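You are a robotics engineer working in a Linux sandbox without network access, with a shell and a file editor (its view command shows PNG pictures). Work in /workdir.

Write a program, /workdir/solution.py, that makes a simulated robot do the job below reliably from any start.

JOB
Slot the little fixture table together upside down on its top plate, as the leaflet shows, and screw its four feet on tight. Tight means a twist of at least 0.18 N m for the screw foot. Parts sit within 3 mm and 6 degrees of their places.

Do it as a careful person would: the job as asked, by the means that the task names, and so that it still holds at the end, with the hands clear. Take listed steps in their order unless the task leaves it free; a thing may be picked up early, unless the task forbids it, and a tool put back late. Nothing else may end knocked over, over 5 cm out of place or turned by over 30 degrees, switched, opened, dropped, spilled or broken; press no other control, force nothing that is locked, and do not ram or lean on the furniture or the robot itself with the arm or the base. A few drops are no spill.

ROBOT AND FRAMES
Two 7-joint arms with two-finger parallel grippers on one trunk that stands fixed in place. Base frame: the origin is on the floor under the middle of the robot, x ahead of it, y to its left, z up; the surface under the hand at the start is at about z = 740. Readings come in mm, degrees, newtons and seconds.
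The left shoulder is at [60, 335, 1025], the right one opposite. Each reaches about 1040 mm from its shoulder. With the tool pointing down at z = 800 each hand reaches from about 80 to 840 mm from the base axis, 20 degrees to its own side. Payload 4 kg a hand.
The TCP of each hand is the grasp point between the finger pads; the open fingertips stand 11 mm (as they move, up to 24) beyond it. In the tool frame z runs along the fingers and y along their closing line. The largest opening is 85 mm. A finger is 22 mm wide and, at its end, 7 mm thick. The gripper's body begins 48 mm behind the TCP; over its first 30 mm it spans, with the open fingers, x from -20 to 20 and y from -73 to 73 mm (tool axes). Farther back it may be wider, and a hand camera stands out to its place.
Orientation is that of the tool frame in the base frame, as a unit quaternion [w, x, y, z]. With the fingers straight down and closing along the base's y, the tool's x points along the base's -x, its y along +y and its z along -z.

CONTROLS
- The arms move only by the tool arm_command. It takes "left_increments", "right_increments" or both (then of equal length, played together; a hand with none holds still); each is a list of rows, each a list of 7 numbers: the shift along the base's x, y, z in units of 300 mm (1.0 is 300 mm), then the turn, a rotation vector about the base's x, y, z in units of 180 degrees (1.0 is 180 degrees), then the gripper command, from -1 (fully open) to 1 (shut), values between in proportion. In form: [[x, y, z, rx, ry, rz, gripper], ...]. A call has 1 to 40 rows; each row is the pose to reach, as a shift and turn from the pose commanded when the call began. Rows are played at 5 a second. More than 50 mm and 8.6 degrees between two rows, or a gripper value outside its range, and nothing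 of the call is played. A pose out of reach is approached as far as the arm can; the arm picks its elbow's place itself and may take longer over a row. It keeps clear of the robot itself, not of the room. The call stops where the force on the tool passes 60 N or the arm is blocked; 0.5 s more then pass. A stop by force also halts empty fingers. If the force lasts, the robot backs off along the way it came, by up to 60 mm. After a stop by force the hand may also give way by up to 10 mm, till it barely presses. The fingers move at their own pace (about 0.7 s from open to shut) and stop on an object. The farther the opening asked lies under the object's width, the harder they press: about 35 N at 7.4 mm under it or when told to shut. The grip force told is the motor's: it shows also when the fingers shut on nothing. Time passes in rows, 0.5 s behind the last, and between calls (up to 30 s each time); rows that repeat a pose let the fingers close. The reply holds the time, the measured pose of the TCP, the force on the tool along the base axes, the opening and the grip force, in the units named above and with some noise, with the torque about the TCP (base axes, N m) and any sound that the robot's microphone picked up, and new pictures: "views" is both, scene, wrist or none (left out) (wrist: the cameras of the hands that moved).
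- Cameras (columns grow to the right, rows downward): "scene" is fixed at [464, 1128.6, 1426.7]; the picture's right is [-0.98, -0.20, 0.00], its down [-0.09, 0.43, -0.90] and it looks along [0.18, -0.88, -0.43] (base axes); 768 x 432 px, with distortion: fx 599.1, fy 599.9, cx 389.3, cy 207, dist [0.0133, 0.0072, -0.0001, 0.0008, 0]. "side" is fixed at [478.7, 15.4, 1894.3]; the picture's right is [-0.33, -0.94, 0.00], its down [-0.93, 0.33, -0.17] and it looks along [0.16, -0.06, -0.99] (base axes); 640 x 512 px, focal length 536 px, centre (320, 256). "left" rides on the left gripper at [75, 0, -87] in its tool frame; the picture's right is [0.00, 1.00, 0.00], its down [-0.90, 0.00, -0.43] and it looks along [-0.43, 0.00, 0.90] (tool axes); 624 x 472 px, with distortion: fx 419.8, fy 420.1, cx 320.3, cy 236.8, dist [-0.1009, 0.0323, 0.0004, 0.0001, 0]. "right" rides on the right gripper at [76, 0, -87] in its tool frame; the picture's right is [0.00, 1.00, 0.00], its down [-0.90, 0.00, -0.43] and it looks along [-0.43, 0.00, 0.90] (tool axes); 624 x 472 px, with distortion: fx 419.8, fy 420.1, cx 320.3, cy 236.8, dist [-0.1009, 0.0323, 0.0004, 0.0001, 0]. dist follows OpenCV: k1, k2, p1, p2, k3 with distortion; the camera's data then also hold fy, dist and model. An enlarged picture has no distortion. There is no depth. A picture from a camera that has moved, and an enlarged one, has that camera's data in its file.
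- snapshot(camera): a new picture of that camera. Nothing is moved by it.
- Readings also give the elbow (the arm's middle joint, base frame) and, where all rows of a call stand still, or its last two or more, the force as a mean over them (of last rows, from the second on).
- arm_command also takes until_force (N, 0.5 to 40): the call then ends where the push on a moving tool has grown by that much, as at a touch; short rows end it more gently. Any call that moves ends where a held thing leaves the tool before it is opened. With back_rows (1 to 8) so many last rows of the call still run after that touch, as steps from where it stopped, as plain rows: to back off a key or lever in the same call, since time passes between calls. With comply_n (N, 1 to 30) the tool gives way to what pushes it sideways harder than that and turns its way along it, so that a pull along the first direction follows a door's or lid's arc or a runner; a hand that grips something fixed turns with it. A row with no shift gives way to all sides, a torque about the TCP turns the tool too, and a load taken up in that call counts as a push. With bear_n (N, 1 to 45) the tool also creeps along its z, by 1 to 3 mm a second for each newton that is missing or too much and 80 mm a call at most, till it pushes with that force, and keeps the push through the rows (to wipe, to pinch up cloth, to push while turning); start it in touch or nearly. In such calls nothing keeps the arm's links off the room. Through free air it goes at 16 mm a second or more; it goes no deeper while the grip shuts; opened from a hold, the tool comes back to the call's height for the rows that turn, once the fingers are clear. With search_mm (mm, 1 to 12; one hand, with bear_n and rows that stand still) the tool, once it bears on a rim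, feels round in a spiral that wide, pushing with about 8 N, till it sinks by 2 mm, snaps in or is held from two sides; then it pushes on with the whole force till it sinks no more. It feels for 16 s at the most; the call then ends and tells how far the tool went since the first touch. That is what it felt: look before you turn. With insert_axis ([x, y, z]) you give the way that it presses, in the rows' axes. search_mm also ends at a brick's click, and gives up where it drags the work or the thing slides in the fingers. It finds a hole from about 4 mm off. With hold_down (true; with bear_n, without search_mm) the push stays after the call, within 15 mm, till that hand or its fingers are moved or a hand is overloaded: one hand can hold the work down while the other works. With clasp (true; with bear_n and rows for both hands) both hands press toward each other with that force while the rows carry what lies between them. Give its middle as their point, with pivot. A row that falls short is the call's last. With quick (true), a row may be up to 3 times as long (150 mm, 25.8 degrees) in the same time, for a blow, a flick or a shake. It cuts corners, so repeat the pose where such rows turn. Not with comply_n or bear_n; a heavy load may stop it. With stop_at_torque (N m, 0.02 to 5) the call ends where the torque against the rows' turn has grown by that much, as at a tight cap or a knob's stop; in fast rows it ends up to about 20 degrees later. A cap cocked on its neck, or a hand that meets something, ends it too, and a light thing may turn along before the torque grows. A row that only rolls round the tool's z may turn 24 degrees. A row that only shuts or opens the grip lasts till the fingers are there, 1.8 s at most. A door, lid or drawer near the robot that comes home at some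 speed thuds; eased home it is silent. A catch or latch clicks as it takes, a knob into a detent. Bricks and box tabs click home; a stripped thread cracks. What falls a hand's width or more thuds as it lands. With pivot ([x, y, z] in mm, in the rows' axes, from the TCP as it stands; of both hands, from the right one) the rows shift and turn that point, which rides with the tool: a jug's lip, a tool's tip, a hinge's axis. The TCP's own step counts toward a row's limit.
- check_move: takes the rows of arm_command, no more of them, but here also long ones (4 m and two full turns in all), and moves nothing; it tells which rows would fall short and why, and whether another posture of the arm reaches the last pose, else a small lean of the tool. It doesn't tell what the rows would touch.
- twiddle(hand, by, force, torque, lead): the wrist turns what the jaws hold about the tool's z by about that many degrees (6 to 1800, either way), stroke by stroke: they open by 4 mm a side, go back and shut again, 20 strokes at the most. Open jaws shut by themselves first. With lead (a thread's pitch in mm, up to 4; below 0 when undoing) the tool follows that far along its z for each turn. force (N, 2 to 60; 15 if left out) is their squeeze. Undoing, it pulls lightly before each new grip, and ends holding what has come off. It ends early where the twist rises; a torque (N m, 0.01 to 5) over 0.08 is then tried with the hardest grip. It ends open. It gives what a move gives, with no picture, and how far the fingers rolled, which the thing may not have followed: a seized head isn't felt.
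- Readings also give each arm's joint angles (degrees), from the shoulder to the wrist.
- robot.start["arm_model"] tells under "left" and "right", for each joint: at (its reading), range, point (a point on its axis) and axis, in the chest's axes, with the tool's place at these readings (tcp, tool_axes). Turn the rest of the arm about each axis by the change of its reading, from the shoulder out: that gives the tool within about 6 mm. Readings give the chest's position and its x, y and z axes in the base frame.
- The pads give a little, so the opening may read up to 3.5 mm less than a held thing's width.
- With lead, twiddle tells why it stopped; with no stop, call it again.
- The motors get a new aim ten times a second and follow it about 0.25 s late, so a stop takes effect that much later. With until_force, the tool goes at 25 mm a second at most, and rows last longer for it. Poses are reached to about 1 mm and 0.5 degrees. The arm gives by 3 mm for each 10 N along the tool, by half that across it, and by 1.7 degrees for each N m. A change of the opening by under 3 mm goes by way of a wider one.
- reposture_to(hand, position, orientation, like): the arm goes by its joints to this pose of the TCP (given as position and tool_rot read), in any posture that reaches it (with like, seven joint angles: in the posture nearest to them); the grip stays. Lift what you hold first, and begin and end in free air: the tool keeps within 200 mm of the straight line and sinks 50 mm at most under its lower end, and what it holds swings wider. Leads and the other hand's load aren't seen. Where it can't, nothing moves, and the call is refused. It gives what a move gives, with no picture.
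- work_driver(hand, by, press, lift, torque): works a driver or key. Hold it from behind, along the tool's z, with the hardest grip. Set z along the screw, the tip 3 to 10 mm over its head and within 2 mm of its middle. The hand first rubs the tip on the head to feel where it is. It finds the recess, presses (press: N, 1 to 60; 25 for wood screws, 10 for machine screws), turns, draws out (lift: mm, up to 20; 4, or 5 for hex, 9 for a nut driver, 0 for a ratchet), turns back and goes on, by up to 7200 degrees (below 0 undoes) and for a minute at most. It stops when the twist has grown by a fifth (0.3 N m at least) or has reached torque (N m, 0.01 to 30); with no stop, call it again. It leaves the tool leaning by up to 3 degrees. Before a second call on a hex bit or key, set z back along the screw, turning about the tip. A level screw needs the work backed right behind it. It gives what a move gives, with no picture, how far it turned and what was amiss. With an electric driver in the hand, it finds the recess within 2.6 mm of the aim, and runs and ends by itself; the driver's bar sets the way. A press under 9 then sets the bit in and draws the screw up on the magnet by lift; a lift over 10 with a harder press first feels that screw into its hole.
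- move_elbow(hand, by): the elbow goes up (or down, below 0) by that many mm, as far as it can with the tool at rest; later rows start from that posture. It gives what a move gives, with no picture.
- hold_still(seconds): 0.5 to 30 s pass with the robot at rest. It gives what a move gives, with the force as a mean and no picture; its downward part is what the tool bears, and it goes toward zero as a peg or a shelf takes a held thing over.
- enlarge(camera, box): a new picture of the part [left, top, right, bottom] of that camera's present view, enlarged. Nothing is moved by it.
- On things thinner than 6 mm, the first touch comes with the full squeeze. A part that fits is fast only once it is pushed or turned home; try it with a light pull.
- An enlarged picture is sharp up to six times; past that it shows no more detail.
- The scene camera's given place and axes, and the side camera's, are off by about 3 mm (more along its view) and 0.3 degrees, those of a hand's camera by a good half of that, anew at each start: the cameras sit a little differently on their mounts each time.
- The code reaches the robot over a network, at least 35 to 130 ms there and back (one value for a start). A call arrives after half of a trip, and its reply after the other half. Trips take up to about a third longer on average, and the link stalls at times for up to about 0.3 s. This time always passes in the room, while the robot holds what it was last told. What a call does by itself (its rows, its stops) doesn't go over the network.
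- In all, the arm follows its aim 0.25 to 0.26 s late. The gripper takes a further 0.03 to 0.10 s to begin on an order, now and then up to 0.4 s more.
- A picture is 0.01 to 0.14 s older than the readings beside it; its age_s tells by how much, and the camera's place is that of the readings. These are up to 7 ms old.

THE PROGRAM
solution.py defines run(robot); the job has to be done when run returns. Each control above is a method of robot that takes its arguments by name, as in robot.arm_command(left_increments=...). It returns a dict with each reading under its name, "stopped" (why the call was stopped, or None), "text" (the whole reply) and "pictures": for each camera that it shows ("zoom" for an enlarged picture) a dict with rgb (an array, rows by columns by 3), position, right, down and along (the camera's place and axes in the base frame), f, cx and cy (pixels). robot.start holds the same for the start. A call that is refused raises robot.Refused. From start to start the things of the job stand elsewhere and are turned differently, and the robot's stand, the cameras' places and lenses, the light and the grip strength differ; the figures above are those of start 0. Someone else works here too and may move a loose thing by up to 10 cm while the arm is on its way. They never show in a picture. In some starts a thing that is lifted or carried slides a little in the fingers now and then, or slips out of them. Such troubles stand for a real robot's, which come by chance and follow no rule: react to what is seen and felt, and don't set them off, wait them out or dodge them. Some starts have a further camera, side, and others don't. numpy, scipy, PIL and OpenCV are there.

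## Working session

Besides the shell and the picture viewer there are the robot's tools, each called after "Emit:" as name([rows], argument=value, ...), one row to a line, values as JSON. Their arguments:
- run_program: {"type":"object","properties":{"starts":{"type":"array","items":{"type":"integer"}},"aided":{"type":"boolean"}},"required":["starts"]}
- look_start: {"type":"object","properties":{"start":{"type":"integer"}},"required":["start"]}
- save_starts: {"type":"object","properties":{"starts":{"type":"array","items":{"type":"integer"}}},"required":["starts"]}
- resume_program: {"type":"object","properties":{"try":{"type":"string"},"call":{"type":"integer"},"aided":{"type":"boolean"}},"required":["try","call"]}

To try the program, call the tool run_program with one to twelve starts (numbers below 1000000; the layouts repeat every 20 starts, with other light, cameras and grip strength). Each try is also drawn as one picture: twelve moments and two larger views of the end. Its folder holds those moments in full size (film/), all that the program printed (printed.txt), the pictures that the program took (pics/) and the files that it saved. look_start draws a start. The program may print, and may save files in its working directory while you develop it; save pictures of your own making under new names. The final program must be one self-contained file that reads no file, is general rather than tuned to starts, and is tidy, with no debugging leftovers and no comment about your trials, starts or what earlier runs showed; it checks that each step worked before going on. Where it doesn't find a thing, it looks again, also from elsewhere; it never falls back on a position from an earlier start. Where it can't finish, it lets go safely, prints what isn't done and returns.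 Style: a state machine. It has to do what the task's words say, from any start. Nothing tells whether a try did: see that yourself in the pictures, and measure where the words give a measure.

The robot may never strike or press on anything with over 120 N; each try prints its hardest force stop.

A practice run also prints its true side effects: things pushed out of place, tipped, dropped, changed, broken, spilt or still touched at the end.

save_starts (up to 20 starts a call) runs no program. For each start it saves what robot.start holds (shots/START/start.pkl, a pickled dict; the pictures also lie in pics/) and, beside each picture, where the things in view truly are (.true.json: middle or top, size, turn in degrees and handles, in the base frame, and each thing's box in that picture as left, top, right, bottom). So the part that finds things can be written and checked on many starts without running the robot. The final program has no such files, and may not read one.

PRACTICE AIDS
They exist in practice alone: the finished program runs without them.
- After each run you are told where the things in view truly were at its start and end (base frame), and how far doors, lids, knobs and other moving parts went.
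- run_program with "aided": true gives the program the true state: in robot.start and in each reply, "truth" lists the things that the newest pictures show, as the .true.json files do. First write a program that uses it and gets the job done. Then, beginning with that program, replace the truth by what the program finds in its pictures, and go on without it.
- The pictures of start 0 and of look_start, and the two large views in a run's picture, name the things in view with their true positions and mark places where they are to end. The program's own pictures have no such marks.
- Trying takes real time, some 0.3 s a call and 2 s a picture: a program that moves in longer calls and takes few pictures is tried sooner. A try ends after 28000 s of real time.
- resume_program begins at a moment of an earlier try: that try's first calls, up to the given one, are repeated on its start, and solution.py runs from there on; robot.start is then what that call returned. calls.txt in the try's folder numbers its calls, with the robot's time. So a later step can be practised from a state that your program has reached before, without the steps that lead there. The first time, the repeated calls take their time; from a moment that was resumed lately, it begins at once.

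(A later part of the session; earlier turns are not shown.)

```bash
cd /workdir; cat src/40_bench.py
```

```text
# ---------------------------------------------------------------- what lies on the bench

CELL = 4.0
MAP_X, MAP_Y = np.arange(380, 1120, CELL), np.arange(-780, 781, CELL)
MAP = np.stack(np.meshgrid(MAP_X, MAP_Y, [BENCH_HEIGHT], indexing="ij"), axis=-1)[:, :, 0]
SURE, PLAIN = 0.45, 0.66
SINKS = (0, 16, 100)
MISPLACEMENTS = grid_of_steps(np.diag([8, 8, 9, 0, 0, 0.5])[[0, 1, 2, 5]], (17, 17, 5, 3))


def cell_of(points):
    """The index of each point's cell in a flattened map."""
    rows, columns = np.moveaxis(np.rint((points[..., :2] - MAP[0, 0, :2]) / CELL).astype(np.int32), -1, 0)
    return np.clip(rows, 0, len(MAP_X) - 1) * len(MAP_Y) + np.clip(columns, 0, len(MAP_Y) - 1)


def cell_steps(offsets):
    """By how much each offset changes the index in a flattened map."""
    return np.trunc(offsets[:, :2] / CELL).astype(np.int32) @ [len(MAP_Y), 1]


def relief(things):
    """A map of how high the things stand."""
    heights = np.full(MAP.shape[:2], BENCH_HEIGHT, np.float32)
    for thing in things:
        points = carry(thing.pose, thing.shape.skin(0.7 * CELL))
        np.maximum.at(heights.ravel(), cell_of(points), points[:, 2].astype(np.float32))
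    return heights


def sliding_efforts(part, heights, ground):
    """A map of the effort to slide the part's middle to each cell: the way's length, and more where it rubs."""
    shape, start, tolls = part.shape, cell_of(part.middle), np.where(ground, 0, np.inf)
    for inset, toll in ((2, CELL), (10, np.inf)):
        steps, meets = cell_steps(carry(part.pose, shape.core(8.0, inset)) - part.middle), False
        for step, point in zip(steps, carry(part.pose, shape.skin(8.0))):
            under = np.roll(heights, -step)
            meets = meets | (under > max(point[2] + 3, under.take(start) + 1))
        tolls[meets] += toll
    efforts, strides = np.full(tolls.shape, np.inf), CELL * np.hypot(*np.mgrid[-1:2, -1:2])
    efforts.put(start, 0)
    for _ in range(70):
        efforts = np.minimum(efforts, ndimage.grey_erosion(efforts, structure=-strides) + tolls)
    return efforts


def way_to(cell, efforts):
    """The shifts along the way of least effort to the cell."""
    cells, around = [cell], np.add.outer(len(MAP_Y) * np.arange(-1, 2), np.arange(-1, 2)).ravel()
    while efforts.take(cells[0]) > 0:
        cells.insert(0, min(cells[0] + around, key=efforts.take))
    return MAP.reshape(-1, 3)[cells] - MAP.reshape(-1, 3)[cells[0]]


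def resting_poses(shape, cells, heights):
    """For each way of lying: the poses at which the shape comes to rest with its middle over the cells."""
    for turns in shape.ways_to_lie:
        lows = np.empty((len(turns), len(cells)), np.float32)
        probes = carry(turns, shape.core(12.0, 0 if shape is FOOT else 5))
        probes[..., 2] = carry(turns, shape.skin(12.0))[..., 2]
        for low, points in zip(lows, probes):
            points = points[np.argsort(points[:, 2])]
            steps, lowest = np.unique(cell_steps(points), return_index=True)
            low[:] = (heights.take(steps[:, None] + cells, mode="clip") - points[lowest, 2:]).max(axis=0)
        resting = turns.astype(np.float32)[lows.argmin(axis=0)]
        resting[:, :3, 3] = np.c_[MAP.reshape(-1, 3)[cells, :2], lows.min(axis=0)]
        yield resting[resting[:, 2, 3] < BENCH_HEIGHT + 125]


def judge(shape, pose, pictures, others, freedom=FREE):
    """Fit the shape; gives the pose and how well edges and colours bear it out.

    In a single view the colours count for little, since the parts shine and mirror the ground.
    """
    views = [picture for picture in pictures if picture.colour_at(carry(pose, shape.spine)).max() != HIDDEN]
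    pose, support = fit(shape, pose, views or pictures, others, freedom, (4.0, 3.0, 2.0, 1.2, 0.8))
    share = colour_share(pictures, carry(pose, shape.spine), shape.colours, -1)
    return pose, support * min(1.0, share + (0.2 if len(pictures) > 1 else 0.8))


def judge_nearby(shape, pose, pictures, others, span):
    """Judge the shape at its best place within the span round the pose, at the same height and tilt."""
    spin = [1, 1, 1, 1, 1, shape is not FOOT or abs(pose[2, 2]) < 0.95]
    slid = slide_onto(shape, pose, pictures, others, flat_steps(span, 500 / max(shape.high[0], 50)) * spin)
    return max((judge(shape, guess, pictures, others, FLAT * spin) for guess in (pose, slid)), key=lambda each: each[1])


def polished(shape, pose, score, pictures, others):
    """The pose and its score, bettered if need be by fits from poses strewn round it."""
    spans = np.r_[3, 3, 3, 230 / length(np.cross(np.eye(3), shape.high))]
    for step in np.random.default_rng(0).normal(size=(60, 6)):
        if score < PLAIN + 0.06:
            pose, score = max((pose, score), judge(shape, nudged(pose, step @ in_axes(pose, spans)), pictures, others),
                              key=lambda each: each[1])
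    return pose, score


def levelled(shape, pose, score, pictures, others):
    """The pose squarely on the ground under it, unless the pictures speak for its tilt."""
    up = pose[:3, np.argmax(abs(pose[2, :3]))]
    up = up * np.sign(up[2])
    level = nudged(pose, np.r_[0, 0, 0, swing_between(up, Z)])
    ground = relief(others).ravel()[cell_of(pose[:3, 3])]
    level = raised(level, ground - carry(level, shape.skin())[:, 2].min())
    level, level_score = judge_nearby(shape, level, pictures, others, 8.0)
    return level if level_score > score - 0.05 else pose


def hub_evidence(pose, pictures):
    """How much the pictures speak for a foot's bright hub on the side where this pose has it."""
    hub, knurl = carry(pose, FOOT.spine * 0.53 - 9 * Z), carry(pose, FOOT.spine)
    return sum(picture.brightness_at(hub) - picture.brightness_at(knurl) - 0.3 for picture in pictures
               if angle_between(picture.eye - pose[:3, 3], pose[:3, 2]) > 82 and picture.shows(hub).all())


def right_way_round(shape, pose, score, pictures, others):
    """The pose and its score, turned over where the pictures speak for that."""
    turned, turned_score = judge(shape, pose @ turn(X, 180), pictures, others)
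    if shape is FOOT:
        better = hub_evidence(turned, pictures) > hub_evidence(pose, pictures)
    elif shape is BAR:
        better = turned[2, 2] > 0
    else:
        better = turned_score > score and turned[2, 2] > -0.6
    return (turned, turned_score) if better else (pose, score)


def seen_edges(picture, things):
    """The points of the things' edges that the picture should show, and how well it shows each."""
    points, support = [np.zeros((0, 3))], [[]]
    for thing in things:
        others = [other for other in things if other is not thing]
        _, offsets, strengths = picture.nearest_edges(thing, others, 1.0)
        points.append(carry(thing.pose, picture.edges_shown(thing, others)[:, 0]))
        support.append(strengths * (abs(offsets) < 1.2))
    return np.concatenate(points), np.concatenate(support)


def opacity(thing, pictures, backdrops):
    """1 where the edges behind the thing are hidden as they should be, less where they show through."""
    through = np.concatenate([support[thing.hides(picture.eye, points)]
                              for picture, (points, support) in zip(pictures, backdrops)])
    return min(1.0, 1 - 1.5 * np.sum(through - 0.35) / (len(through) + 40))


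def steadiness(thing, others):
    """1 where the thing is borne up on all sides of its middle, less where it would fall."""
    points = carry(thing.pose, thing.shape.skin(4.0))
    props = [BENCH_TOP] + [other for other in others if other.shape is not LEAFLET]
    touching = points[np.min([prop.distance(points, 7.0) for prop in props], axis=0) < 6, :2].astype(np.float32)
    steady = len(touching) and cv2.pointPolygonTest(cv2.convexHull(touching), thing.middle[:2].tolist(), True) > -4
    return 1.0 if steady else 0.8


def search(shape, pictures, others, area, wanted, sink):
    """Up to so many things of this shape, lying anyhow in the area of the map and sunk so deep into thin things."""
    heights = relief(others)
    heights = np.maximum(heights - sink, ndimage.grey_opening(heights, 11))
    ground = np.dstack([MAP[..., :2], heights])
    coloured = np.any([colour_share(pictures, ground + lift * Z, shape.colours) > 0.7 for lift in range(3, 60, 7)], 0)
    cells = np.flatnonzero(area & ndimage.binary_dilation(coloured, iterations=3 if shape is FOOT else 1))
    poses = best_poses(shape, resting_poses(shape, cells, heights), pictures, 14 + 8 * wanted)
    backdrops = [seen_edges(picture, others) for picture in pictures]

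    def credit(thing):
        views = sum(picture.colour_at(thing.middle) != HIDDEN for picture in pictures)
        return (area.take(cell_of(thing.middle)) * min(1.0, 0.6 + 0.15 * views)
                * opacity(thing, pictures, backdrops) * steadiness(thing, others))

    def best_apart(judged, count, least):
        things = [(Thing(shape, pose), score) for pose, score in judged]
        merits = [score * credit(thing) for thing, score in things]
        taken = []
        for merit, (thing, score) in sorted(zip(merits, things), key=lambda each: -each[0]):
            if len(taken) < count and merit > least and clearance(shape.spine, thing.pose, others + taken)[0] > -1:
                taken.append(thing)
                yield thing.pose, score, merit

    likely = best_apart([judge(shape, pose, pictures, others) for pose in poses], wanted + 2, 0.3)
    bettered = [polished(shape, pose, score, pictures, others) for pose, score, _ in likely]
    found = []
    for pose, score, merit in best_apart(bettered, wanted, SURE + 0.06):
        pose = levelled(shape, *right_way_round(shape, pose, score, pictures, others), pictures, others)
        found.append(Thing(shape, pose, merit < PLAIN or angle_between(pose[:3, 2], Z) > 5))
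    return found


def find_board(shape, pictures, others):
    """The likeliest pose of a flat board, from the patch that it makes on the wood, and its edges' support."""
    top = MAP - shape.low[2] * Z
    own, wood = (colour_share(pictures, top, colours).astype(np.float32) for colours in (shape.colours, [WOOD]))
    own[relief(others) > BENCH_HEIGHT] = -1
    ticks = np.arange(-54, 55) * CELL
    around = np.stack(np.meshgrid(ticks, ticks, [0], indexing="ij"), axis=-1)[:, :, 0]
    guesses = []
    for yaw in range(-90, 90, 2):
        out = (np.abs(carry(turn(Z, -yaw), around)) - shape.high)[..., :2].max(axis=-1)
        inside, brim, outside = (np.float32(zone / zone.sum())
                                 for zone in (out < 0, abs(out + 6) < 6, abs(out - 8) < 6))
        scores = sum(cv2.filter2D(share, -1, weights, borderType=cv2.BORDER_CONSTANT)
                     for share, weights in ((own, inside), (wood, 2 * outside - brim - inside)))
        guesses.append((scores.max(), shift(*top.reshape(-1, 3)[scores.argmax()]) @ turn(Z, yaw)))
    pose = slide_onto(shape, max(guesses, key=lambda guess: guess[0])[1], pictures, others, flat_steps(8, 3))
    return fit(shape, pose, pictures, others, FLAT)


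def find_leaflet(pictures, others):
    """The leaflet on its stand, or None."""
    white = colour_share(pictures, MAP + 8 * Z, LEAFLET.colours) > 0.5
    spots = MAP[ndimage.binary_dilation(white, iterations=2) & ~ndimage.binary_erosion(white, iterations=2)]
    poses = np.array([turn(Z, yaw) @ LEAFLET_LEAN for yaw in np.arange(-45, 45, 1.5)])
    poses = np.repeat(poses[:, None], len(spots), axis=1)
    poses[..., :3, 3] += spots
    judged = [judge(LEAFLET, pose, pictures, others, FLAT) for pose in best_poses(LEAFLET, poses, pictures, 4)]
    pose, score = max(judged, key=lambda each: each[1], default=(None, 0.0))
    return Thing(LEAFLET, pose) if score > 0.25 else None


def calibrate(arms, plate, pictures, others):
    """Shift the cameras' mounts so that the pictures agree better on the plate; gives the plate's pose.

    Unknown are the plate's pose, both mounts, and a small error in the tool's pose in each picture.
    """
    mounts = [arm.mount for arm in arms]
    spreads = np.array([[10, 10, 0.3, 0.01, 0.01, 10]] + [[4, 4, 4, 0.5, 0.5, 0.5]] * 2
                       + [[0.3, 0.3, 0.3, 0.1, 0.1, 0.1]] * len(pictures))
    amounts = np.zeros(spreads.size)
    rows, gaps, weights = [], [], []
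    for number, picture in enumerate(pictures):
        seen = slide_onto(PLATE, plate, [picture], others, MISPLACEMENTS)
        seen, support = fit(PLATE, seen, [picture], others, FREE, (2.0, 1.5, 1.0, 1.0))
        levers, offsets, strengths = picture.nearest_edges(Thing(PLATE, seen), others, 1.0)
        row = np.zeros((len(levers), *spreads.shape))
        row[:, 0] = levers
        for unknown, pivot, axes in ((1 + arms.index(picture.arm), picture.eye, picture.tool[:3, :3]),
                                     (3 + number, picture.tool[:3, 3], np.eye(3))):
            swing = levers[:, 3:] + np.radians(np.cross(seen[:3, 3] - pivot, levers[:, :3]))
            row[:, unknown] = -np.c_[levers[:, :3] @ axes, swing @ axes]
        rows.append((row * spreads).reshape(len(levers), spreads.size))
        gaps.append(offsets + levers @ step_between(plate, seen))
        weights.append(strengths * np.clip(4 * support - 2, 0, 1))
    for reach in (8.0, 2.0):
        amounts = settle(*map(np.concatenate, (rows, gaps, weights)), amounts, reach)
    steps = amounts.reshape(spreads.shape) * spreads
    for arm, mount, step in zip(arms, mounts, steps[1:]):
        arm.mount = nudged(mount, step)
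    return nudged(plate, steps[0])


def wood_colour(pictures):
    """The colour in which these pictures of one camera show the bench's wood."""
    rgb = np.concatenate([picture.rgb[::6, ::6].reshape(-1, 3) for picture in pictures]) + np.float32(1)
    red, green, blue = np.log(rgb).T
    warm = (red - blue > 0.22) & (abs(red - green - 0.2) < 0.25) & (green - blue > 0.15)
    return np.median(rgb[warm], axis=0) if warm.any() else WOOD_RGB


def find_rack(shape, pictures, others):
    """A rack, turned so that its combs lie where the pictures show steel; or None."""
    pose, support = find_board(shape, pictures, others)
    if support < 0.2:
        return None
    combs = skin_of(shape.blocks[1:3], 10.0)
    return Thing(shape, max(pose, pose @ turn(Z, 180),
                            key=lambda way: colour_share(pictures, carry(way, combs), STEEL, -1)))


def span_of(things, front, back, aside):
    """The part of the map that the things span together, with these margins."""
    corners = np.concatenate([carry(thing.pose, thing.shape.corners()) for thing in things])[:, :2]
    low, high = corners.min(axis=0) - [front, aside], corners.max(axis=0) + [back, aside]
    return np.all((MAP[..., :2] > low) & (MAP[..., :2] < high), axis=-1)


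def hull_of(area):
    """The area of the map with its bays filled."""
    area = area.astype(np.uint8)
    return cv2.fillConvexPoly(area, cv2.convexHull(cv2.findNonZero(area)), 1) > 0


def rise(part, goal):
    """By how much the part's highest end stands over its place at the goal."""
    return np.max((carry(part.pose, part.shape.spine) - carry(goal, part.shape.spine))[:, 2])


class Bench:
    """What is known to lie where."""

    def __init__(self):
        self.plate = None
        self.filled = frozenset()
        self.fixtures = []
        self.loose = []
        self.mishaps = []
        self.misses = Counter()
        self.inland = None

    @property
    def table(self):
        return Thing(table_shape(self.filled), self.plate)

    def things(self, without=None):
        table = [] if self.plate is None else [self.table]
        return table + self.fixtures + [part for part in self.loose if part is not without]

    def obstacles(self, without=None):
        return [BENCH_TOP, *self.things(without)]

    def open_seats(self, shape=None):
        return [number for number, seat in enumerate(SEATS)
                if number not in self.filled and shape in (None, seat.shape)]

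    def missing(self, shape):
        return len(self.open_seats(shape)) - sum(part.shape is shape for part in self.loose)

    def follow_table(self, pictures, others=(), guesses=()):
        """Find the table where it was, or else near one of the guesses; tells whether it is there."""
        shape, others = self.table.shape, [*self.loose, *others]
        fits = [fit(shape, self.plate, pictures, others, FLAT)]
        if fits[0][1] < 0.7:
            fits += [fit(shape, slide_onto(shape, guess, pictures, others, flat_steps(9, 4)), pictures, others, FLAT)
                     for guess in (self.plate, *guesses)]
        pose, support = max(fits, key=lambda each: each[1])
        if support > SURE:
            self.plate = pose
        return support > SURE

    def follow_part(self, part, pictures, span=12.0):
        """Find a loose part near where it should be; tells whether it is there."""
        pose, score = judge_nearby(part.shape, part.pose, pictures, self.things(part), span)
        if score > SURE:
            part.pose = pose
        return score > SURE

    def is_seated(self, number, pictures):
        """Whether the pictures show a part well down in this seat."""
        shape, goal = SEATS[number].shape, self.plate @ SEATS[number].pose
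        others = [Thing(table_shape(self.filled - {number}), self.plate), *self.loose]
        pose = slide_onto(shape, goal, pictures, others, np.outer(np.arange(-2, 9, 0.5), np.eye(6)[2]))
        pose, support = fit(shape, pose, pictures, others, in_axes(goal, [0.3, 0.3, 5, 0.3, 5, 0.1]))
        return support > SURE and rise(Thing(shape, pose), goal) < 2.5

    def take_stock(self, pictures):
        """Find the racks, the leaflet and all parts that are not in their seats."""
        guesses, self.loose, self.fixtures = [part for part in self.loose if not part.doubtful], [], []
        for shape in (CROSS_RACK, LONG_RACK):
            self.fixtures += filter(None, [find_rack(shape, pictures, self.things())])
        guesses += [Thing(shape, rack.pose @ pose) for rack in self.fixtures for shape, pose in RACKED[rack.shape]]
        boards = self.things()
        leaflets = list(filter(None, [find_leaflet(pictures, boards)]))
        self.fixtures += leaflets
        for part in guesses:
            if (self.missing(part.shape) and self.follow_part(part, pictures, 5.0)
                    and clearance(part.shape.spine, part.pose, self.loose)[0] > 0):
                self.loose.append(part)
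        covered = (colour_share(pictures, MAP, [WOOD]) > 0.4) | (relief(self.things()) > BENCH_HEIGHT)
        covered = ndimage.binary_fill_holes(ndimage.binary_closing(covered, iterations=8))
        self.inland = CELL * ndimage.distance_transform_edt(covered & span_of(boards, 125, 260, 220))
        area = hull_of(self.inland > 8) & (relief(leaflets) == BENCH_HEIGHT)
        for shape in filter(self.missing, HANDLING):
            sink = SINKS[self.misses[shape] % len(SINKS)]
            self.loose += search(shape, pictures, self.things(), area, self.missing(shape), sink)
            self.misses[shape] += self.missing(shape) > 0

    def free_rests(self, shape, obstacles):
        """For each way of setting the part down: the poses on even ground with room round them."""
        ground = self.inland > 25
        heights = np.where(ground, relief(obstacles), 0)
        low, high = ndimage.minimum_filter(heights, 7), ndimage.maximum_filter(heights, 7)
        cells = cell_of(MAP[::4, ::4][ground[::4, ::4]])
        for rest in HANDLING[shape].rests:
            bottom, top = np.percentile(carry(rest, shape.skin())[:, 2], [0, 100])
            around = ndimage.maximum_filter(heights, 2 * int((28 + 0.4 * (top - bottom)) / CELL) + 1)
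            poses = []
            for yaw in range(0, 360, 15):
                way = turn(Z, yaw) @ rest
                under = cells + np.unique(cell_steps(carry(way, shape.skin(12.0))))[:, None]
                floor = low.take(under, mode="clip").min(axis=0)
                free = ((abs(floor - BENCH_HEIGHT) < 15) & (high.take(under, mode="clip").max(axis=0) < floor + 1)
                        & (around.take(under, mode="clip").max(axis=0) < floor + 21))
                spots = np.c_[MAP.reshape(-1, 3)[cells[free], :2], floor[free] - bottom]
                poses += [shift(*spot) @ way for spot in spots]
            yield np.reshape(poses, (-1, 4, 4))
```

```bash
cd /workdir; sed -n 1,300p src/60_job.py
```

```text
# ---------------------------------------------------------------- the job

MOST_SETBACKS, MOST_ERRANDS, MOST_ATTEMPTS, MOST_STROKES = 14, 200, 5, 18
PITCH = 1.25
STROKE = 210.0
TIGHT = 0.28
TURNING_HAND = Shape("turning hand", [], [peg(106, -175, -78), peg(75, -92, -15)])
BERTH = Shape("berth", [], [peg(90, 0, 100)])


def hook(arm, plate):
    """The pose at which the arm's fingertips stand on the bench behind the plate's far edge."""
    for lean in range(14, 46):
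        pose = (plate @ shift(106, 100 * arm.side, -6) @ turn(Z, 180) @ turn(Y, lean) @ DOWN
                @ shift(HALF_PAD, 0, -finger_reach(30)))
        if np.isfinite(arm.strain(raised(pose, HOVER))):
            break
    return pose


def building_site(arms, plate):
    """The plate's pose once it is near enough for a hand to stand upright over each of its corners."""
    tools = np.array([shift(x, y, 140) @ DOWN for x, y in CORNERS])
    far_rib = shift(LONG_RIB_X[0], 0, 70)
    for pull in range(0, 160, 2):
        site = plate @ shift(-pull)
        corners = np.min([arm.posture(site @ tools)[0] for arm in arms], axis=0)
        leaning = [arm.posture(site @ far_rib @ turn(X, -30 * arm.side) @ DOWN)[0] for arm in arms]
        if max(*corners, *leaning) < LONGEST_STRETCH - 20:
            break
    return site


def stroke(start, axis, degrees):
    """Rows that turn the tool from the start down a thread round the upright through the axis point."""
    return [shift(*axis) @ shift(z=-PITCH * angle / 360) @ turn(Z, -angle) @ shift(*-axis) @ start
            for angle in np.linspace(0, degrees, int(abs(degrees) / 22) + 2)]


def wound_back(arm, poses):
    """That one of the tool's poses which leaves the wrist a full stroke."""
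    return np.argmin(abs(arm.posture(poses)[2] + STROKE / 2))


class Job:
    """The state machine.  Each state is a method that does its step, checks it and gives the next state."""

    def __init__(self, robot):
        self.rig = Rig(robot)
        self.arms = self.rig.arms
        self.bench = Bench()
        self.mover = Mover(self.arms, self.bench)
        self.home = None
        self.trouble_spot = None
        self.view_is_stale = True
        self.setbacks = self.fumbles = self.errands = self.pulls = 0
        self.wanted = []
        self.planner = self.transfer = self.seat = self.slack_foot = None

    def run(self):
        state, most_filled = self.survey, 0
        while state:
            try:
                state = state()
            except Setback as setback:
                print(f"Setback: {setback}.")
                self.setbacks += 1
                if state == self.finish:
                    break
                state = self.recover if self.setbacks < MOST_SETBACKS + MOST_ATTEMPTS else self.finish
            if len(self.bench.filled) > most_filled:
                most_filled, self.setbacks = len(self.bench.filled), 0
                for arm in self.arms:
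                    arm.dead_ends.clear()
        self.report()

    def report(self):
        for shape in HANDLING:
            if self.bench.open_seats(shape):
                print(f"Not done: {len(self.bench.open_seats(shape))} x {shape.name} not fitted.")
        if self.slack_foot is not None:
            print("Not done: a screw foot is not tight.")

    @property
    def carrier(self):
        return next((arm for arm in self.arms if arm.held), None)

    @property
    def site(self):
        """Where the table is built: where its plate lies, unless that has yet to be drawn near."""
        plate = self.bench.plate
        if self.bench.filled or self.pulls >= MOST_ATTEMPTS:
            return plate
        site = building_site(self.arms, plate @ turn(Z, heading(self.home) - heading(plate)))
        return site if length(site[:3, 3] - plate[:3, 3]) > 10 else plate

    @property
    def pull(self):
        return length(self.site[:3, 3] - self.bench.plate[:3, 3])

    def corridor(self):
        """The room that the table takes up, on its way nearer and while it is built."""
        half = self.pull / 2
        return Thing(Shape("corridor", [], [block(100 + half, 150, -6, 110, -half)]), self.bench.plate)

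    # ------------------------------------------------------------ looking

    def survey(self):
        """Look over the bench and find everything on it."""
        bench = self.bench
        pictures = self.mover.sweep()
        for arm in self.arms:
            arm.wood = wood_colour([picture for picture in pictures if picture.arm is arm])
        guess, _ = find_board(PLATE, pictures, [])
        if self.home is None:
            bench.plate = guess
            bench.fixtures = list(filter(None, [find_leaflet(pictures, bench.things())]))
            pictures += self.align_cameras(pictures)
        if not bench.follow_table(pictures, guesses=[guess]):
            raise Setback("the top plate is not to be seen")
        if self.home is None:
            self.home = bench.plate
        if all(SEATS[number].shape is LONG_RIB for number in bench.filled):
            bench.filled = frozenset(number for number in bench.filled if bench.is_seated(number, pictures))
        self.find_parts(pictures)
        self.count_fallen_into_place()
        self.view_is_stale = False
        return self.choose

    def find_parts(self, pictures):
        """Take stock, with close looks at what is doubtful and a second sweep for what is missing."""
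        bench, visited, swept = self.bench, [], False
        spots = [] if self.trouble_spot is None else [self.trouble_spot]
        for _ in range(4):
            for spot in spots:
                if all(length(spot - earlier) > 70 for earlier in visited):
                    pictures += self.mover.look(self.mover.nearer_arm(spot), spot)
                    visited.append(spot)
            bench.take_stock(pictures)
            spots = [part.middle for part in bench.loose
                     if part.doubtful and all(length(part.middle - earlier) > 70 for earlier in visited)]
            if not swept and any(map(bench.missing, HANDLING)):
                pictures, swept = pictures + self.mover.sweep(), True
            elif not spots:
                break

    def align_cameras(self, earlier=()):
        """Calibrate both hands' cameras on the plate; gives the pictures taken for it."""
        bench = self.bench
        pictures = [picture for arm in self.arms for picture in self.mover.look(arm, bench.plate[:3, 3])]
        for _ in range(4):
            bench.plate = calibrate(self.arms, bench.plate, [*earlier, *pictures], bench.loose)
        return pictures

    def count_fallen_into_place(self):
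        bench = self.bench
        for part in list(bench.loose):
            for number in bench.open_seats(part.shape) if part.shape is not FOOT else []:
                goals = turns_of(part.shape, bench.plate @ SEATS[number].pose)
                misses = length(carry(goals, part.shape.spine) - carry(part.pose, part.shape.spine))
                if misses.max(axis=1).min() < 3:
                    bench.loose.remove(part)
                    bench.filled |= {number}

    def side_pictures(self, worker, part):
        """Pictures of a part at the worker's hand from both cameras."""
        return [worker.other.picture(carry(part.pose, part.shape.corners(40))), worker.picture()]

    def measure_hold(self, arm, pictures):
        """Find how the part sits in the fingers, where it may have slid."""
        shape, others, tool = arm.held.shape, self.bench.things(), arm.pose
        freedom = in_axes(tool, [5, 0.3, 5, 0.1 if arm.grasp.square else 8, 0.1 if shape is FOOT else 5, 0.3])
        swing = 0 if shape is FOOT else min(6.0, 400 / length(shape.high))
        fits = [fit(shape, arm.load.pose, pictures, others, freedom)]
        for span in (7, 14, 28):
            steps = grid_of_steps(in_axes(tool, [span, 0, min(span, 12), 0, swing * span / 10, 0])[::2], (21, 11, 9))
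            fits.append(fit(shape, slide_onto(shape, arm.load.pose, pictures, others, steps), pictures, others, freedom))
            best = max(fits, key=lambda each: each[1] - 0.01 * length(each[0][:3, 3] - arm.load.middle))
            if best[1] > PLAIN or span > length(shape.high) / 2:
                break
        if best[1] < SURE:
            raise Setback(f"the {shape.name} does not show in the {arm.name} hand as it should")
        arm.held.pose = inverse(tool) @ best[0]

    # ------------------------------------------------------------ deciding

    def choose(self):
        """Decide what comes next: clearing the way, bringing the plate near, or the next seat."""
        bench = self.bench
        self.errands += 1
        if self.errands > MOST_ERRANDS:
            return self.finish
        if self.view_is_stale:
            return self.survey
        if self.slack_foot is not None:
            return self.tighten
        if not bench.open_seats():
            return self.push_back
        self.seat = bench.open_seats()[0]
        shape = SEATS[self.seat].shape
        parts = self.parts_in_the_way()
        if not parts and self.pull:
            return self.draw_near
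        self.wanted = parts or [part for part in bench.loose if part.shape is shape]
        if not self.wanted:
            raise Setback(f"no {shape.name} is to be seen")
        return self.fetch if self.plan(self.wanted, None if self.pull else shape) else self.make_room

    def make_room(self):
        """Decide how to free a part that no hand can take: set aside what hinders, or draw it into the open."""
        self.setbacks += 1
        for part in sorted(self.wanted, key=lambda each: not each.doubtful) if self.setbacks < MOST_SETBACKS else []:
            self.trouble_spot = part.middle
            planner = self.planner_for(part, None)
            if self.plan(planner.hindrances(), None, [Thing(BERTH, shift(*part.middle))]):
                return self.fetch
            self.planner, self.transfer = planner, planner.drag()
            if self.transfer:
                return self.drag
        raise Setback(f"no hand can take the {self.wanted[0].shape.name}")

    def parts_in_the_way(self):
        """Loose parts where the table is to be, where the hands pull it, or leaning on other parts."""
        bench, corridor = self.bench, self.corridor()
        hooks = [hook(arm, bench.plate) for arm in self.arms]
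        flat_parts = [part for part in bench.loose if part.shape not in (LEG, FOOT)]
        return [part for part in bench.loose
                if clearance(part.shape.skin(), part.pose, [corridor], 50.0)[0] < (40 if part.shape is LEG else 10)
                or self.pull and clearance(hand_skin(30), hooks, [part]).min() < 5
                or part not in flat_parts and clearance(part.shape.skin(4.0), part.pose, flat_parts)[0] < 4]

    def planner_for(self, part, due, keep_out=()):
        """A planner that takes the part to the next seat if it has the due shape, and else aside."""
        seats = [self.seat] if part.shape is due else self.bench.open_seats(part.shape)
        hooks = [Thing(hand_shape(30), hook(arm, self.bench.plate)) for arm in self.arms if self.pull]
        return Planner(self.arms, self.bench, part, [self.site @ SEATS[number].pose for number in seats],
                       [self.corridor(), *hooks, *keep_out], part.shape is not due)

    def plan(self, parts, due, keep_out=()):
        """Settle on the cheapest transfer of one of the parts; tells whether there is one."""
        for self.planner in sorted((self.planner_for(part, due, keep_out) for part in parts), key=Planner.outlook):
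            self.transfer = self.planner.transfer(self.planner.picking)
            if self.transfer:
                return True
        return False

    def deliver(self):
        """Decide where the part in the hand goes; after two setbacks with it, it is set down first."""
        hold = self.planner.hold_of(self.carrier)
        self.transfer = self.planner.transfer(hold) if self.fumbles < 2 else self.planner.way_out(hold)
        if self.transfer is None:
            raise Setback(f"there is no place for the {self.carrier.held.shape.name}")
        if self.transfer.rest is not None:
            return self.set_down
        if self.transfer.meeting is not None:
            return self.hand_over
        return self.start_thread if self.carrier.held.shape is FOOT else self.slot_in

    # ------------------------------------------------------------ moving the plate

    def draw_near(self):
        """Pull the plate into reach by its far edge, with both hands."""
        bench, site = self.bench, self.site
        self.pulls += 1
        way = step_between(bench.plate, site @ shift(-13))
        plates = [nudged(bench.plate, way * share) for share in np.linspace(0, 1, int(length(way) / 4) + 2)]
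        routes = {}
        for arm in self.arms:
            start = hook(arm, bench.plate)
            self.mover.travel(arm, raised(start, HOVER), 30)
            if not arm.move(raised(start, -8), pace=3, until_force=3):
                raise Setback("a hand does not feel the bench behind the plate")
            ground = arm.aim[2, 3] - start[2, 3]
            routes[arm] = [raised(start, ground - 4), *(raised(hook(arm, plate), ground - 8) for plate in plates),
                           *(raised(hook(arm, site @ shift(back)), ground + back) for back in (-8, -4, 0, 3))]
        self.rig.play(routes)
        for arm in self.arms:
            arm.lift(70)
        guesses, middle = plates[::-3], site[:3, 3]
        if not bench.follow_table(self.mover.look(self.mover.nearer_arm(middle), middle, ROUND[2:3]), (), guesses):
            raise Setback("the plate is not where it was pulled to")
        if not self.pull:
            self.align_cameras()
        return self.choose

    def push_back(self):
        """Push the finished table back to where its plate lay."""
        bench = self.bench
        if self.home[0, 3] - bench.plate[0, 3] < 3:
            return self.finish
        touch = (shift(LONG_RIB_X[-1] - 2, 0, 14) @ turn(Z, 180) @ turn(Y, 6) @ DOWN
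                 @ shift(-HALF_PAD, 0, -finger_reach(WIDEST)))
        arm = self.mover.nearer_arm(bench.plate[:3, 3])
        ready = bench.plate @ shift(-10) @ touch
        self.mover.park(arm.other)
        self.mover.travel(arm, raised(ready, 60), WIDEST)
        if arm.move(ready, pace=5, until_force=8):
            raise Setback("the hand met something on its way down to push the table")
```

```bash
cd /workdir; sed -n 300,560p src/60_job.py
```

```text
            raise Setback("the hand met something on its way down to push the table")
        goal = self.home @ touch
        stopped = arm.move(bench.plate @ touch, goal, pace=5, until_force=40)
        for _ in range(MOST_ATTEMPTS):
            lag = step_between(arm.pose, goal) * [1, 1, 0, 0, 0, 1]
            if stopped or length(lag) < 1:
                break
            stopped = arm.move(nudged(arm.aim, 0.8 * lag), pace=3, until_force=30)
        bench.plate = nudged(self.home, step_between(goal, arm.pose) * [1, 1, 0, 0, 0, 1])
        self.home = bench.plate
        arm.move(bench.plate @ shift(-10) @ touch, pace=8)
        arm.lift(120)
        return self.finish

    # ------------------------------------------------------------ moving the parts

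    def fetch(self):
        """Go to the chosen part, see that it is still there, and pick it up."""
        part, arm, grasp = self.planner.part, self.transfer.arm, self.transfer.grasp
        self.trouble_spot, expected = part.middle, part.pose
        self.mover.travel(arm, arm.within_reach(part.pose @ grasp.pose @ BACKED_OFF), grasp.opening)
        if not self.bench.follow_part(part, [arm.picture()]):
            raise Setback(f"the {part.shape.name} is no longer where it was seen")
        if length(step_between(expected, part.pose)) > 4:
            return self.choose
        self.bench.loose.remove(part)
        self.fumbles = self.bench.misses[part.shape] = 0
        self.take(arm, part, grasp, grasp.thin)
        arm.lift(45)
        return self.deliver

    def take(self, arm, part, grasp, feel):
        """Shut the hand on the part; with feel, as low as the ground beside it allows."""
        tool = part.pose @ grasp.pose
        self.bench.mishaps.append(tool)
        stopped = arm.move(tool @ shift(z=-40), tool @ shift(z=6 * grasp.thin), pace=5, until_force=4 if feel else 9)
        if stopped and carry(inverse(tool), arm.pose[:3, 3])[2] < -4:
            raise Setback(f"the {arm.name} hand met something on its way to the {part.shape.name}")
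        if stopped:
            growth = finger_reach(grasp.width) - finger_reach(grasp.opening)
            arm.move(arm.aim @ shift(z=-growth) if grasp.square else raised(arm.aim, -2.5))
        arm.grip(0)
        arm.grasp = grasp
        if not -max(2.0, grasp.width / 8) < arm.width - grasp.width < (3 if grasp.square else 10):
            arm.let_go()
            raise Setback(f"the {arm.name} hand has not got hold of the {part.shape.name}")
        self.bench.mishaps.pop()
        arm.held = Thing(part.shape, inverse(grasp.pose))
        arm.held.pose[::2, 3] = (inverse(arm.pose) @ part.pose)[::2, 3]

    def hand_over(self):
        """Pass the part to the other hand."""
        giver, taker, grasp = self.carrier, self.carrier.other, self.transfer.second
        self.mover.travel(giver, self.transfer.meeting @ giver.grasp.pose)
        self.mover.travel(taker, self.transfer.meeting @ grasp.pose @ BACKED_OFF, grasp.opening + 10)
        self.measure_hold(giver, [taker.picture(), giver.picture()])
        self.take(taker, giver.load, grasp, False)
        giver.let_go()
        self.mover.park(giver)
        return self.deliver

    def set_down(self):
        """Leave the part at its rest on the bench."""
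        arm = self.carrier
        part, tool = Thing(arm.held.shape, self.transfer.rest), self.transfer.rest @ inverse(arm.held.pose)
        self.mover.travel(arm, arm.within_reach(raised(tool, 2 * HOVER)))
        arm.move(arm.within_reach(raised(tool, -HOVER)), pace=4, until_force=5)
        self.bench.loose.append(part)
        self.trouble_spot = part.middle
        arm.let_go()
        if not self.bench.follow_part(part, [arm.picture()], 16.0):
            raise Setback(f"the {part.shape.name} did not stay as it was set down")
        return self.choose

    def drag(self):
        """Press the fingertips on the part and slide it into the open."""
        part, (arm, tool, shifts) = self.planner.part, self.transfer
        self.mover.travel(arm, raised(tool, HOVER), NEARLY_SHUT)
        if not arm.move(raised(tool, -45), pace=3, until_force=5):
            raise Setback(f"the {arm.name} hand does not feel the {part.shape.name}")
        arm.move(raised(arm.aim, -9), pace=3)
        arm.play([shift(*by) @ arm.aim for by in shifts], until_force=18)
        arm.lift(70)
        arm.trim()
        self.trouble_spot, self.view_is_stale = part.middle + shifts[-1], True
        return self.survey

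    # ------------------------------------------------------------ fitting the parts

    def line_up(self, arm, place, keep_out=()):
        """Hold the part just over where it enters its place on the plate, going by both cameras."""
        bench, entry = self.bench, HANDLING[arm.held.shape].entry
        self.mover.travel(arm, arm.within_reach(raised(bench.plate @ place, entry + HOVER) @ inverse(arm.held.pose)))
        self.mover.watch(arm, arm.load, [Thing(shape, arm.pose) for shape in keep_out])
        for _ in range(MOST_ATTEMPTS):
            pictures = self.side_pictures(arm, arm.load)
            if not bench.follow_table(pictures, [arm.load]):
                raise Setback("the table is no longer where it was")
            self.measure_hold(arm, pictures)
            over = raised(bench.plate @ place, entry + 6)
            if length(step_between(arm.load.pose, over)[:5]) < 2:
                break
            if arm.move(over @ inverse(arm.held.pose), pace=5, until_force=9):
                raise Setback(f"the {arm.held.shape.name} met something over its seat")
            arm.trim(0.5)
        return bench.plate @ place @ inverse(arm.held.pose)

    def slot_in(self):
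        """Lower the part into its seat, feeling for the way in where it catches, and let go."""
        arm, bench = self.carrier, self.bench
        shape = arm.held.shape
        entry = HANDLING[shape].entry
        place = min(turns_of(shape, SEATS[self.seat].pose), key=lambda way: (
            arm.strain(bench.plate @ way @ arm.grasp.pose)
            + 100 * (not has_room(arm.grasp, bench.plate @ way, bench.things()))))
        for _ in range(MOST_ATTEMPTS):
            tool = self.line_up(arm, place)
            arm.move(raised(tool, entry + 3), raised(tool, -6), pace=2.5, until_force=8)
            if self.is_home(arm, place):
                return self.release
            arm.play([arm.aim] * 2, bear_n=11, search_mm=3, insert_axis=[0, 0, -1])
            if self.is_home(arm, place):
                return self.release
            arm.aim = arm.pose
            arm.lift(entry + HOVER - rise(arm.load, bench.plate @ place))
            arm.trim()
        raise Setback(f"the {shape.name} does not go into its seat")

    def is_home(self, arm, place):
        """Whether the hand's height and the pictures agree that the held part is down in its seat."""
        if rise(arm.load, self.bench.plate @ place) > 4.5:
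            return False
        pictures = self.side_pictures(arm, arm.load)
        return self.bench.follow_table(pictures, [arm.load]) and self.bench.is_seated(self.seat, pictures)

    def release(self):
        """Let go of the seated part and see that it stays."""
        arm = self.carrier
        part = arm.load
        self.trouble_spot = part.middle
        self.bench.filled |= {self.seat}
        arm.let_go()
        if not self.bench.is_seated(self.seat, self.side_pictures(arm, part)):
            self.bench.filled -= {self.seat}
            self.bench.loose.append(part)
            raise Setback(f"the {part.shape.name} did not stay in its seat")
        return self.choose

    def start_thread(self):
        """Set the foot on its stud and give it the first stroke."""
        arm, bench = self.carrier, self.bench
        entry = HANDLING[FOOT].entry
        for attempt in range(MOST_ATTEMPTS):
            places = np.array([SEATS[self.seat].pose @ turn(Z, yaw) for yaw in range(0, 360, 10)])
            place = places[wound_back(arm, bench.plate @ places @ inverse(arm.held.pose))]
            tool = self.line_up(arm, place, [TURNING_HAND])
            goal = bench.plate @ place
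            arm.move(raised(tool, entry + 3), raised(tool, entry - 8), pace=2.5, until_force=5)
            if attempt:
                arm.play([arm.aim] * 2, bear_n=5, search_mm=3)
                arm.aim = arm.pose
            arm.play(stroke(raised(arm.aim, -3), goal[:3, 3], STROKE), stop_at_torque=0.15)
            self.measure_hold(arm, self.side_pictures(arm, arm.load))
            off = step_between(goal, arm.load.pose)
            if length(off[:2]) < 3 and off[2] < entry - 2:
                bench.filled |= {self.seat}
                self.slack_foot = self.seat
                arm.let_go()
                return self.tighten
            arm.lift(HOVER)
            arm.trim()
        raise Setback("the screw foot does not take on its stud")

    def tighten(self):
        """Screw the foot down, stroke by stroke, till it is tight."""
        foot = Thing(FOOT, self.bench.plate @ SEATS[self.slack_foot].pose)
        self.trouble_spot = foot.middle
        tools = np.array([foot.pose @ shift(z=finger_reach(34) - 4) @ turn(Z, yaw) @ DOWN for yaw in range(0, 360, 10)])
        arm = min(self.arms, key=lambda each: each.strain(tools).min() + length(each.aim[:3, 3] - foot.middle) / 30)
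        start = tools[wound_back(arm, tools)]
        self.mover.travel(arm, arm.within_reach(start @ BACKED_OFF), 46)
        start = start @ turn(Z, -STROKE / 2 - arm.roll)
        if arm.move(raised(start, 25), start, pace=6, until_force=9):
            raise Setback("the hand met something on its way to the screw foot")
        self.mover.watch(arm, foot, [Thing(TURNING_HAND, start)])
        for _ in range(MOST_STROKES):
            arm.grip(0)
            if arm.width < 28:
                break
            if arm.play(stroke(start, foot.middle, STROKE), stop_at_torque=0.12) and self.pull_tight(arm):
                break
            arm.opening = 46
            turned = heading(inverse(start @ turn(Z, STROKE / 2)) @ arm.aim) + STROKE / 2
            arm.play([arm.aim] + stroke(start, foot.middle, turned)[::-1])
        tight = arm.reading("torque")[2] > TIGHT
        arm.grip(52)
        arm.lift(50)
        if not (tight and self.bench.is_seated(self.slack_foot, self.side_pictures(arm, foot))):
            raise Setback("the screw foot has not come down tight")
        self.slack_foot = None
        return self.choose

    @staticmethod
    def pull_tight(arm):
        """Turn on by small steps; tells whether the twist has reached and kept its measure."""
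        firm = 0
        for _ in range(18):
            arm.play([arm.aim @ turn(Z, 0.6 if firm else 3.0)] * 3)
            firm = firm + 1 if arm.reading("torque")[2] > TIGHT else 0
            if firm == 2:
                return True
        return False

    # ------------------------------------------------------------ setbacks and the end

    def recover(self):
        """Get the hands clear after a setback; then go on with the part in the hand, or look again."""
        self.view_is_stale = True
        self.fumbles += 1
        for arm in self.arms:
            arm.trim()
            if arm.opening == 0 and not arm.held:
                self.trouble_spot = np.r_[arm.pose[:2, 3], BENCH_HEIGHT + 20]
                arm.grip(min(arm.width + 18, WIDEST))
            if not arm.held and clearance(arm.skin(), arm.pose, self.mover.obstacles(arm))[0] < 10:
                arm.move(arm.within_reach(arm.aim @ BACKED_OFF), pace=12)
        arm = self.carrier
        if arm is None:
            return self.survey if self.setbacks < MOST_SETBACKS else self.finish
        if self.fumbles >= MOST_ATTEMPTS:
            return self.lay_down
        if clearance(arm.skin(), arm.pose, self.bench.obstacles())[0] < 10:
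            arm.lift(45)
        self.planner = self.planner.anew()
        return self.deliver

    def lay_down(self):
        """With no better way left, lower the part where it is till it touches, and let go."""
        arm = self.carrier
        self.trouble_spot = np.r_[arm.pose[:2, 3], BENCH_HEIGHT + 20]
        arm.move(arm.within_reach(raised(arm.aim, BENCH_HEIGHT - arm.aim[2, 3])), pace=5, until_force=5)
        arm.let_go()
        return self.survey

    def finish(self):
        """Leave the hands empty and clear of the work."""
        if self.carrier:
            self.lay_down()
        for arm in self.arms:
            self.mover.park(arm)


def run(robot):
    Job(robot).run()
```

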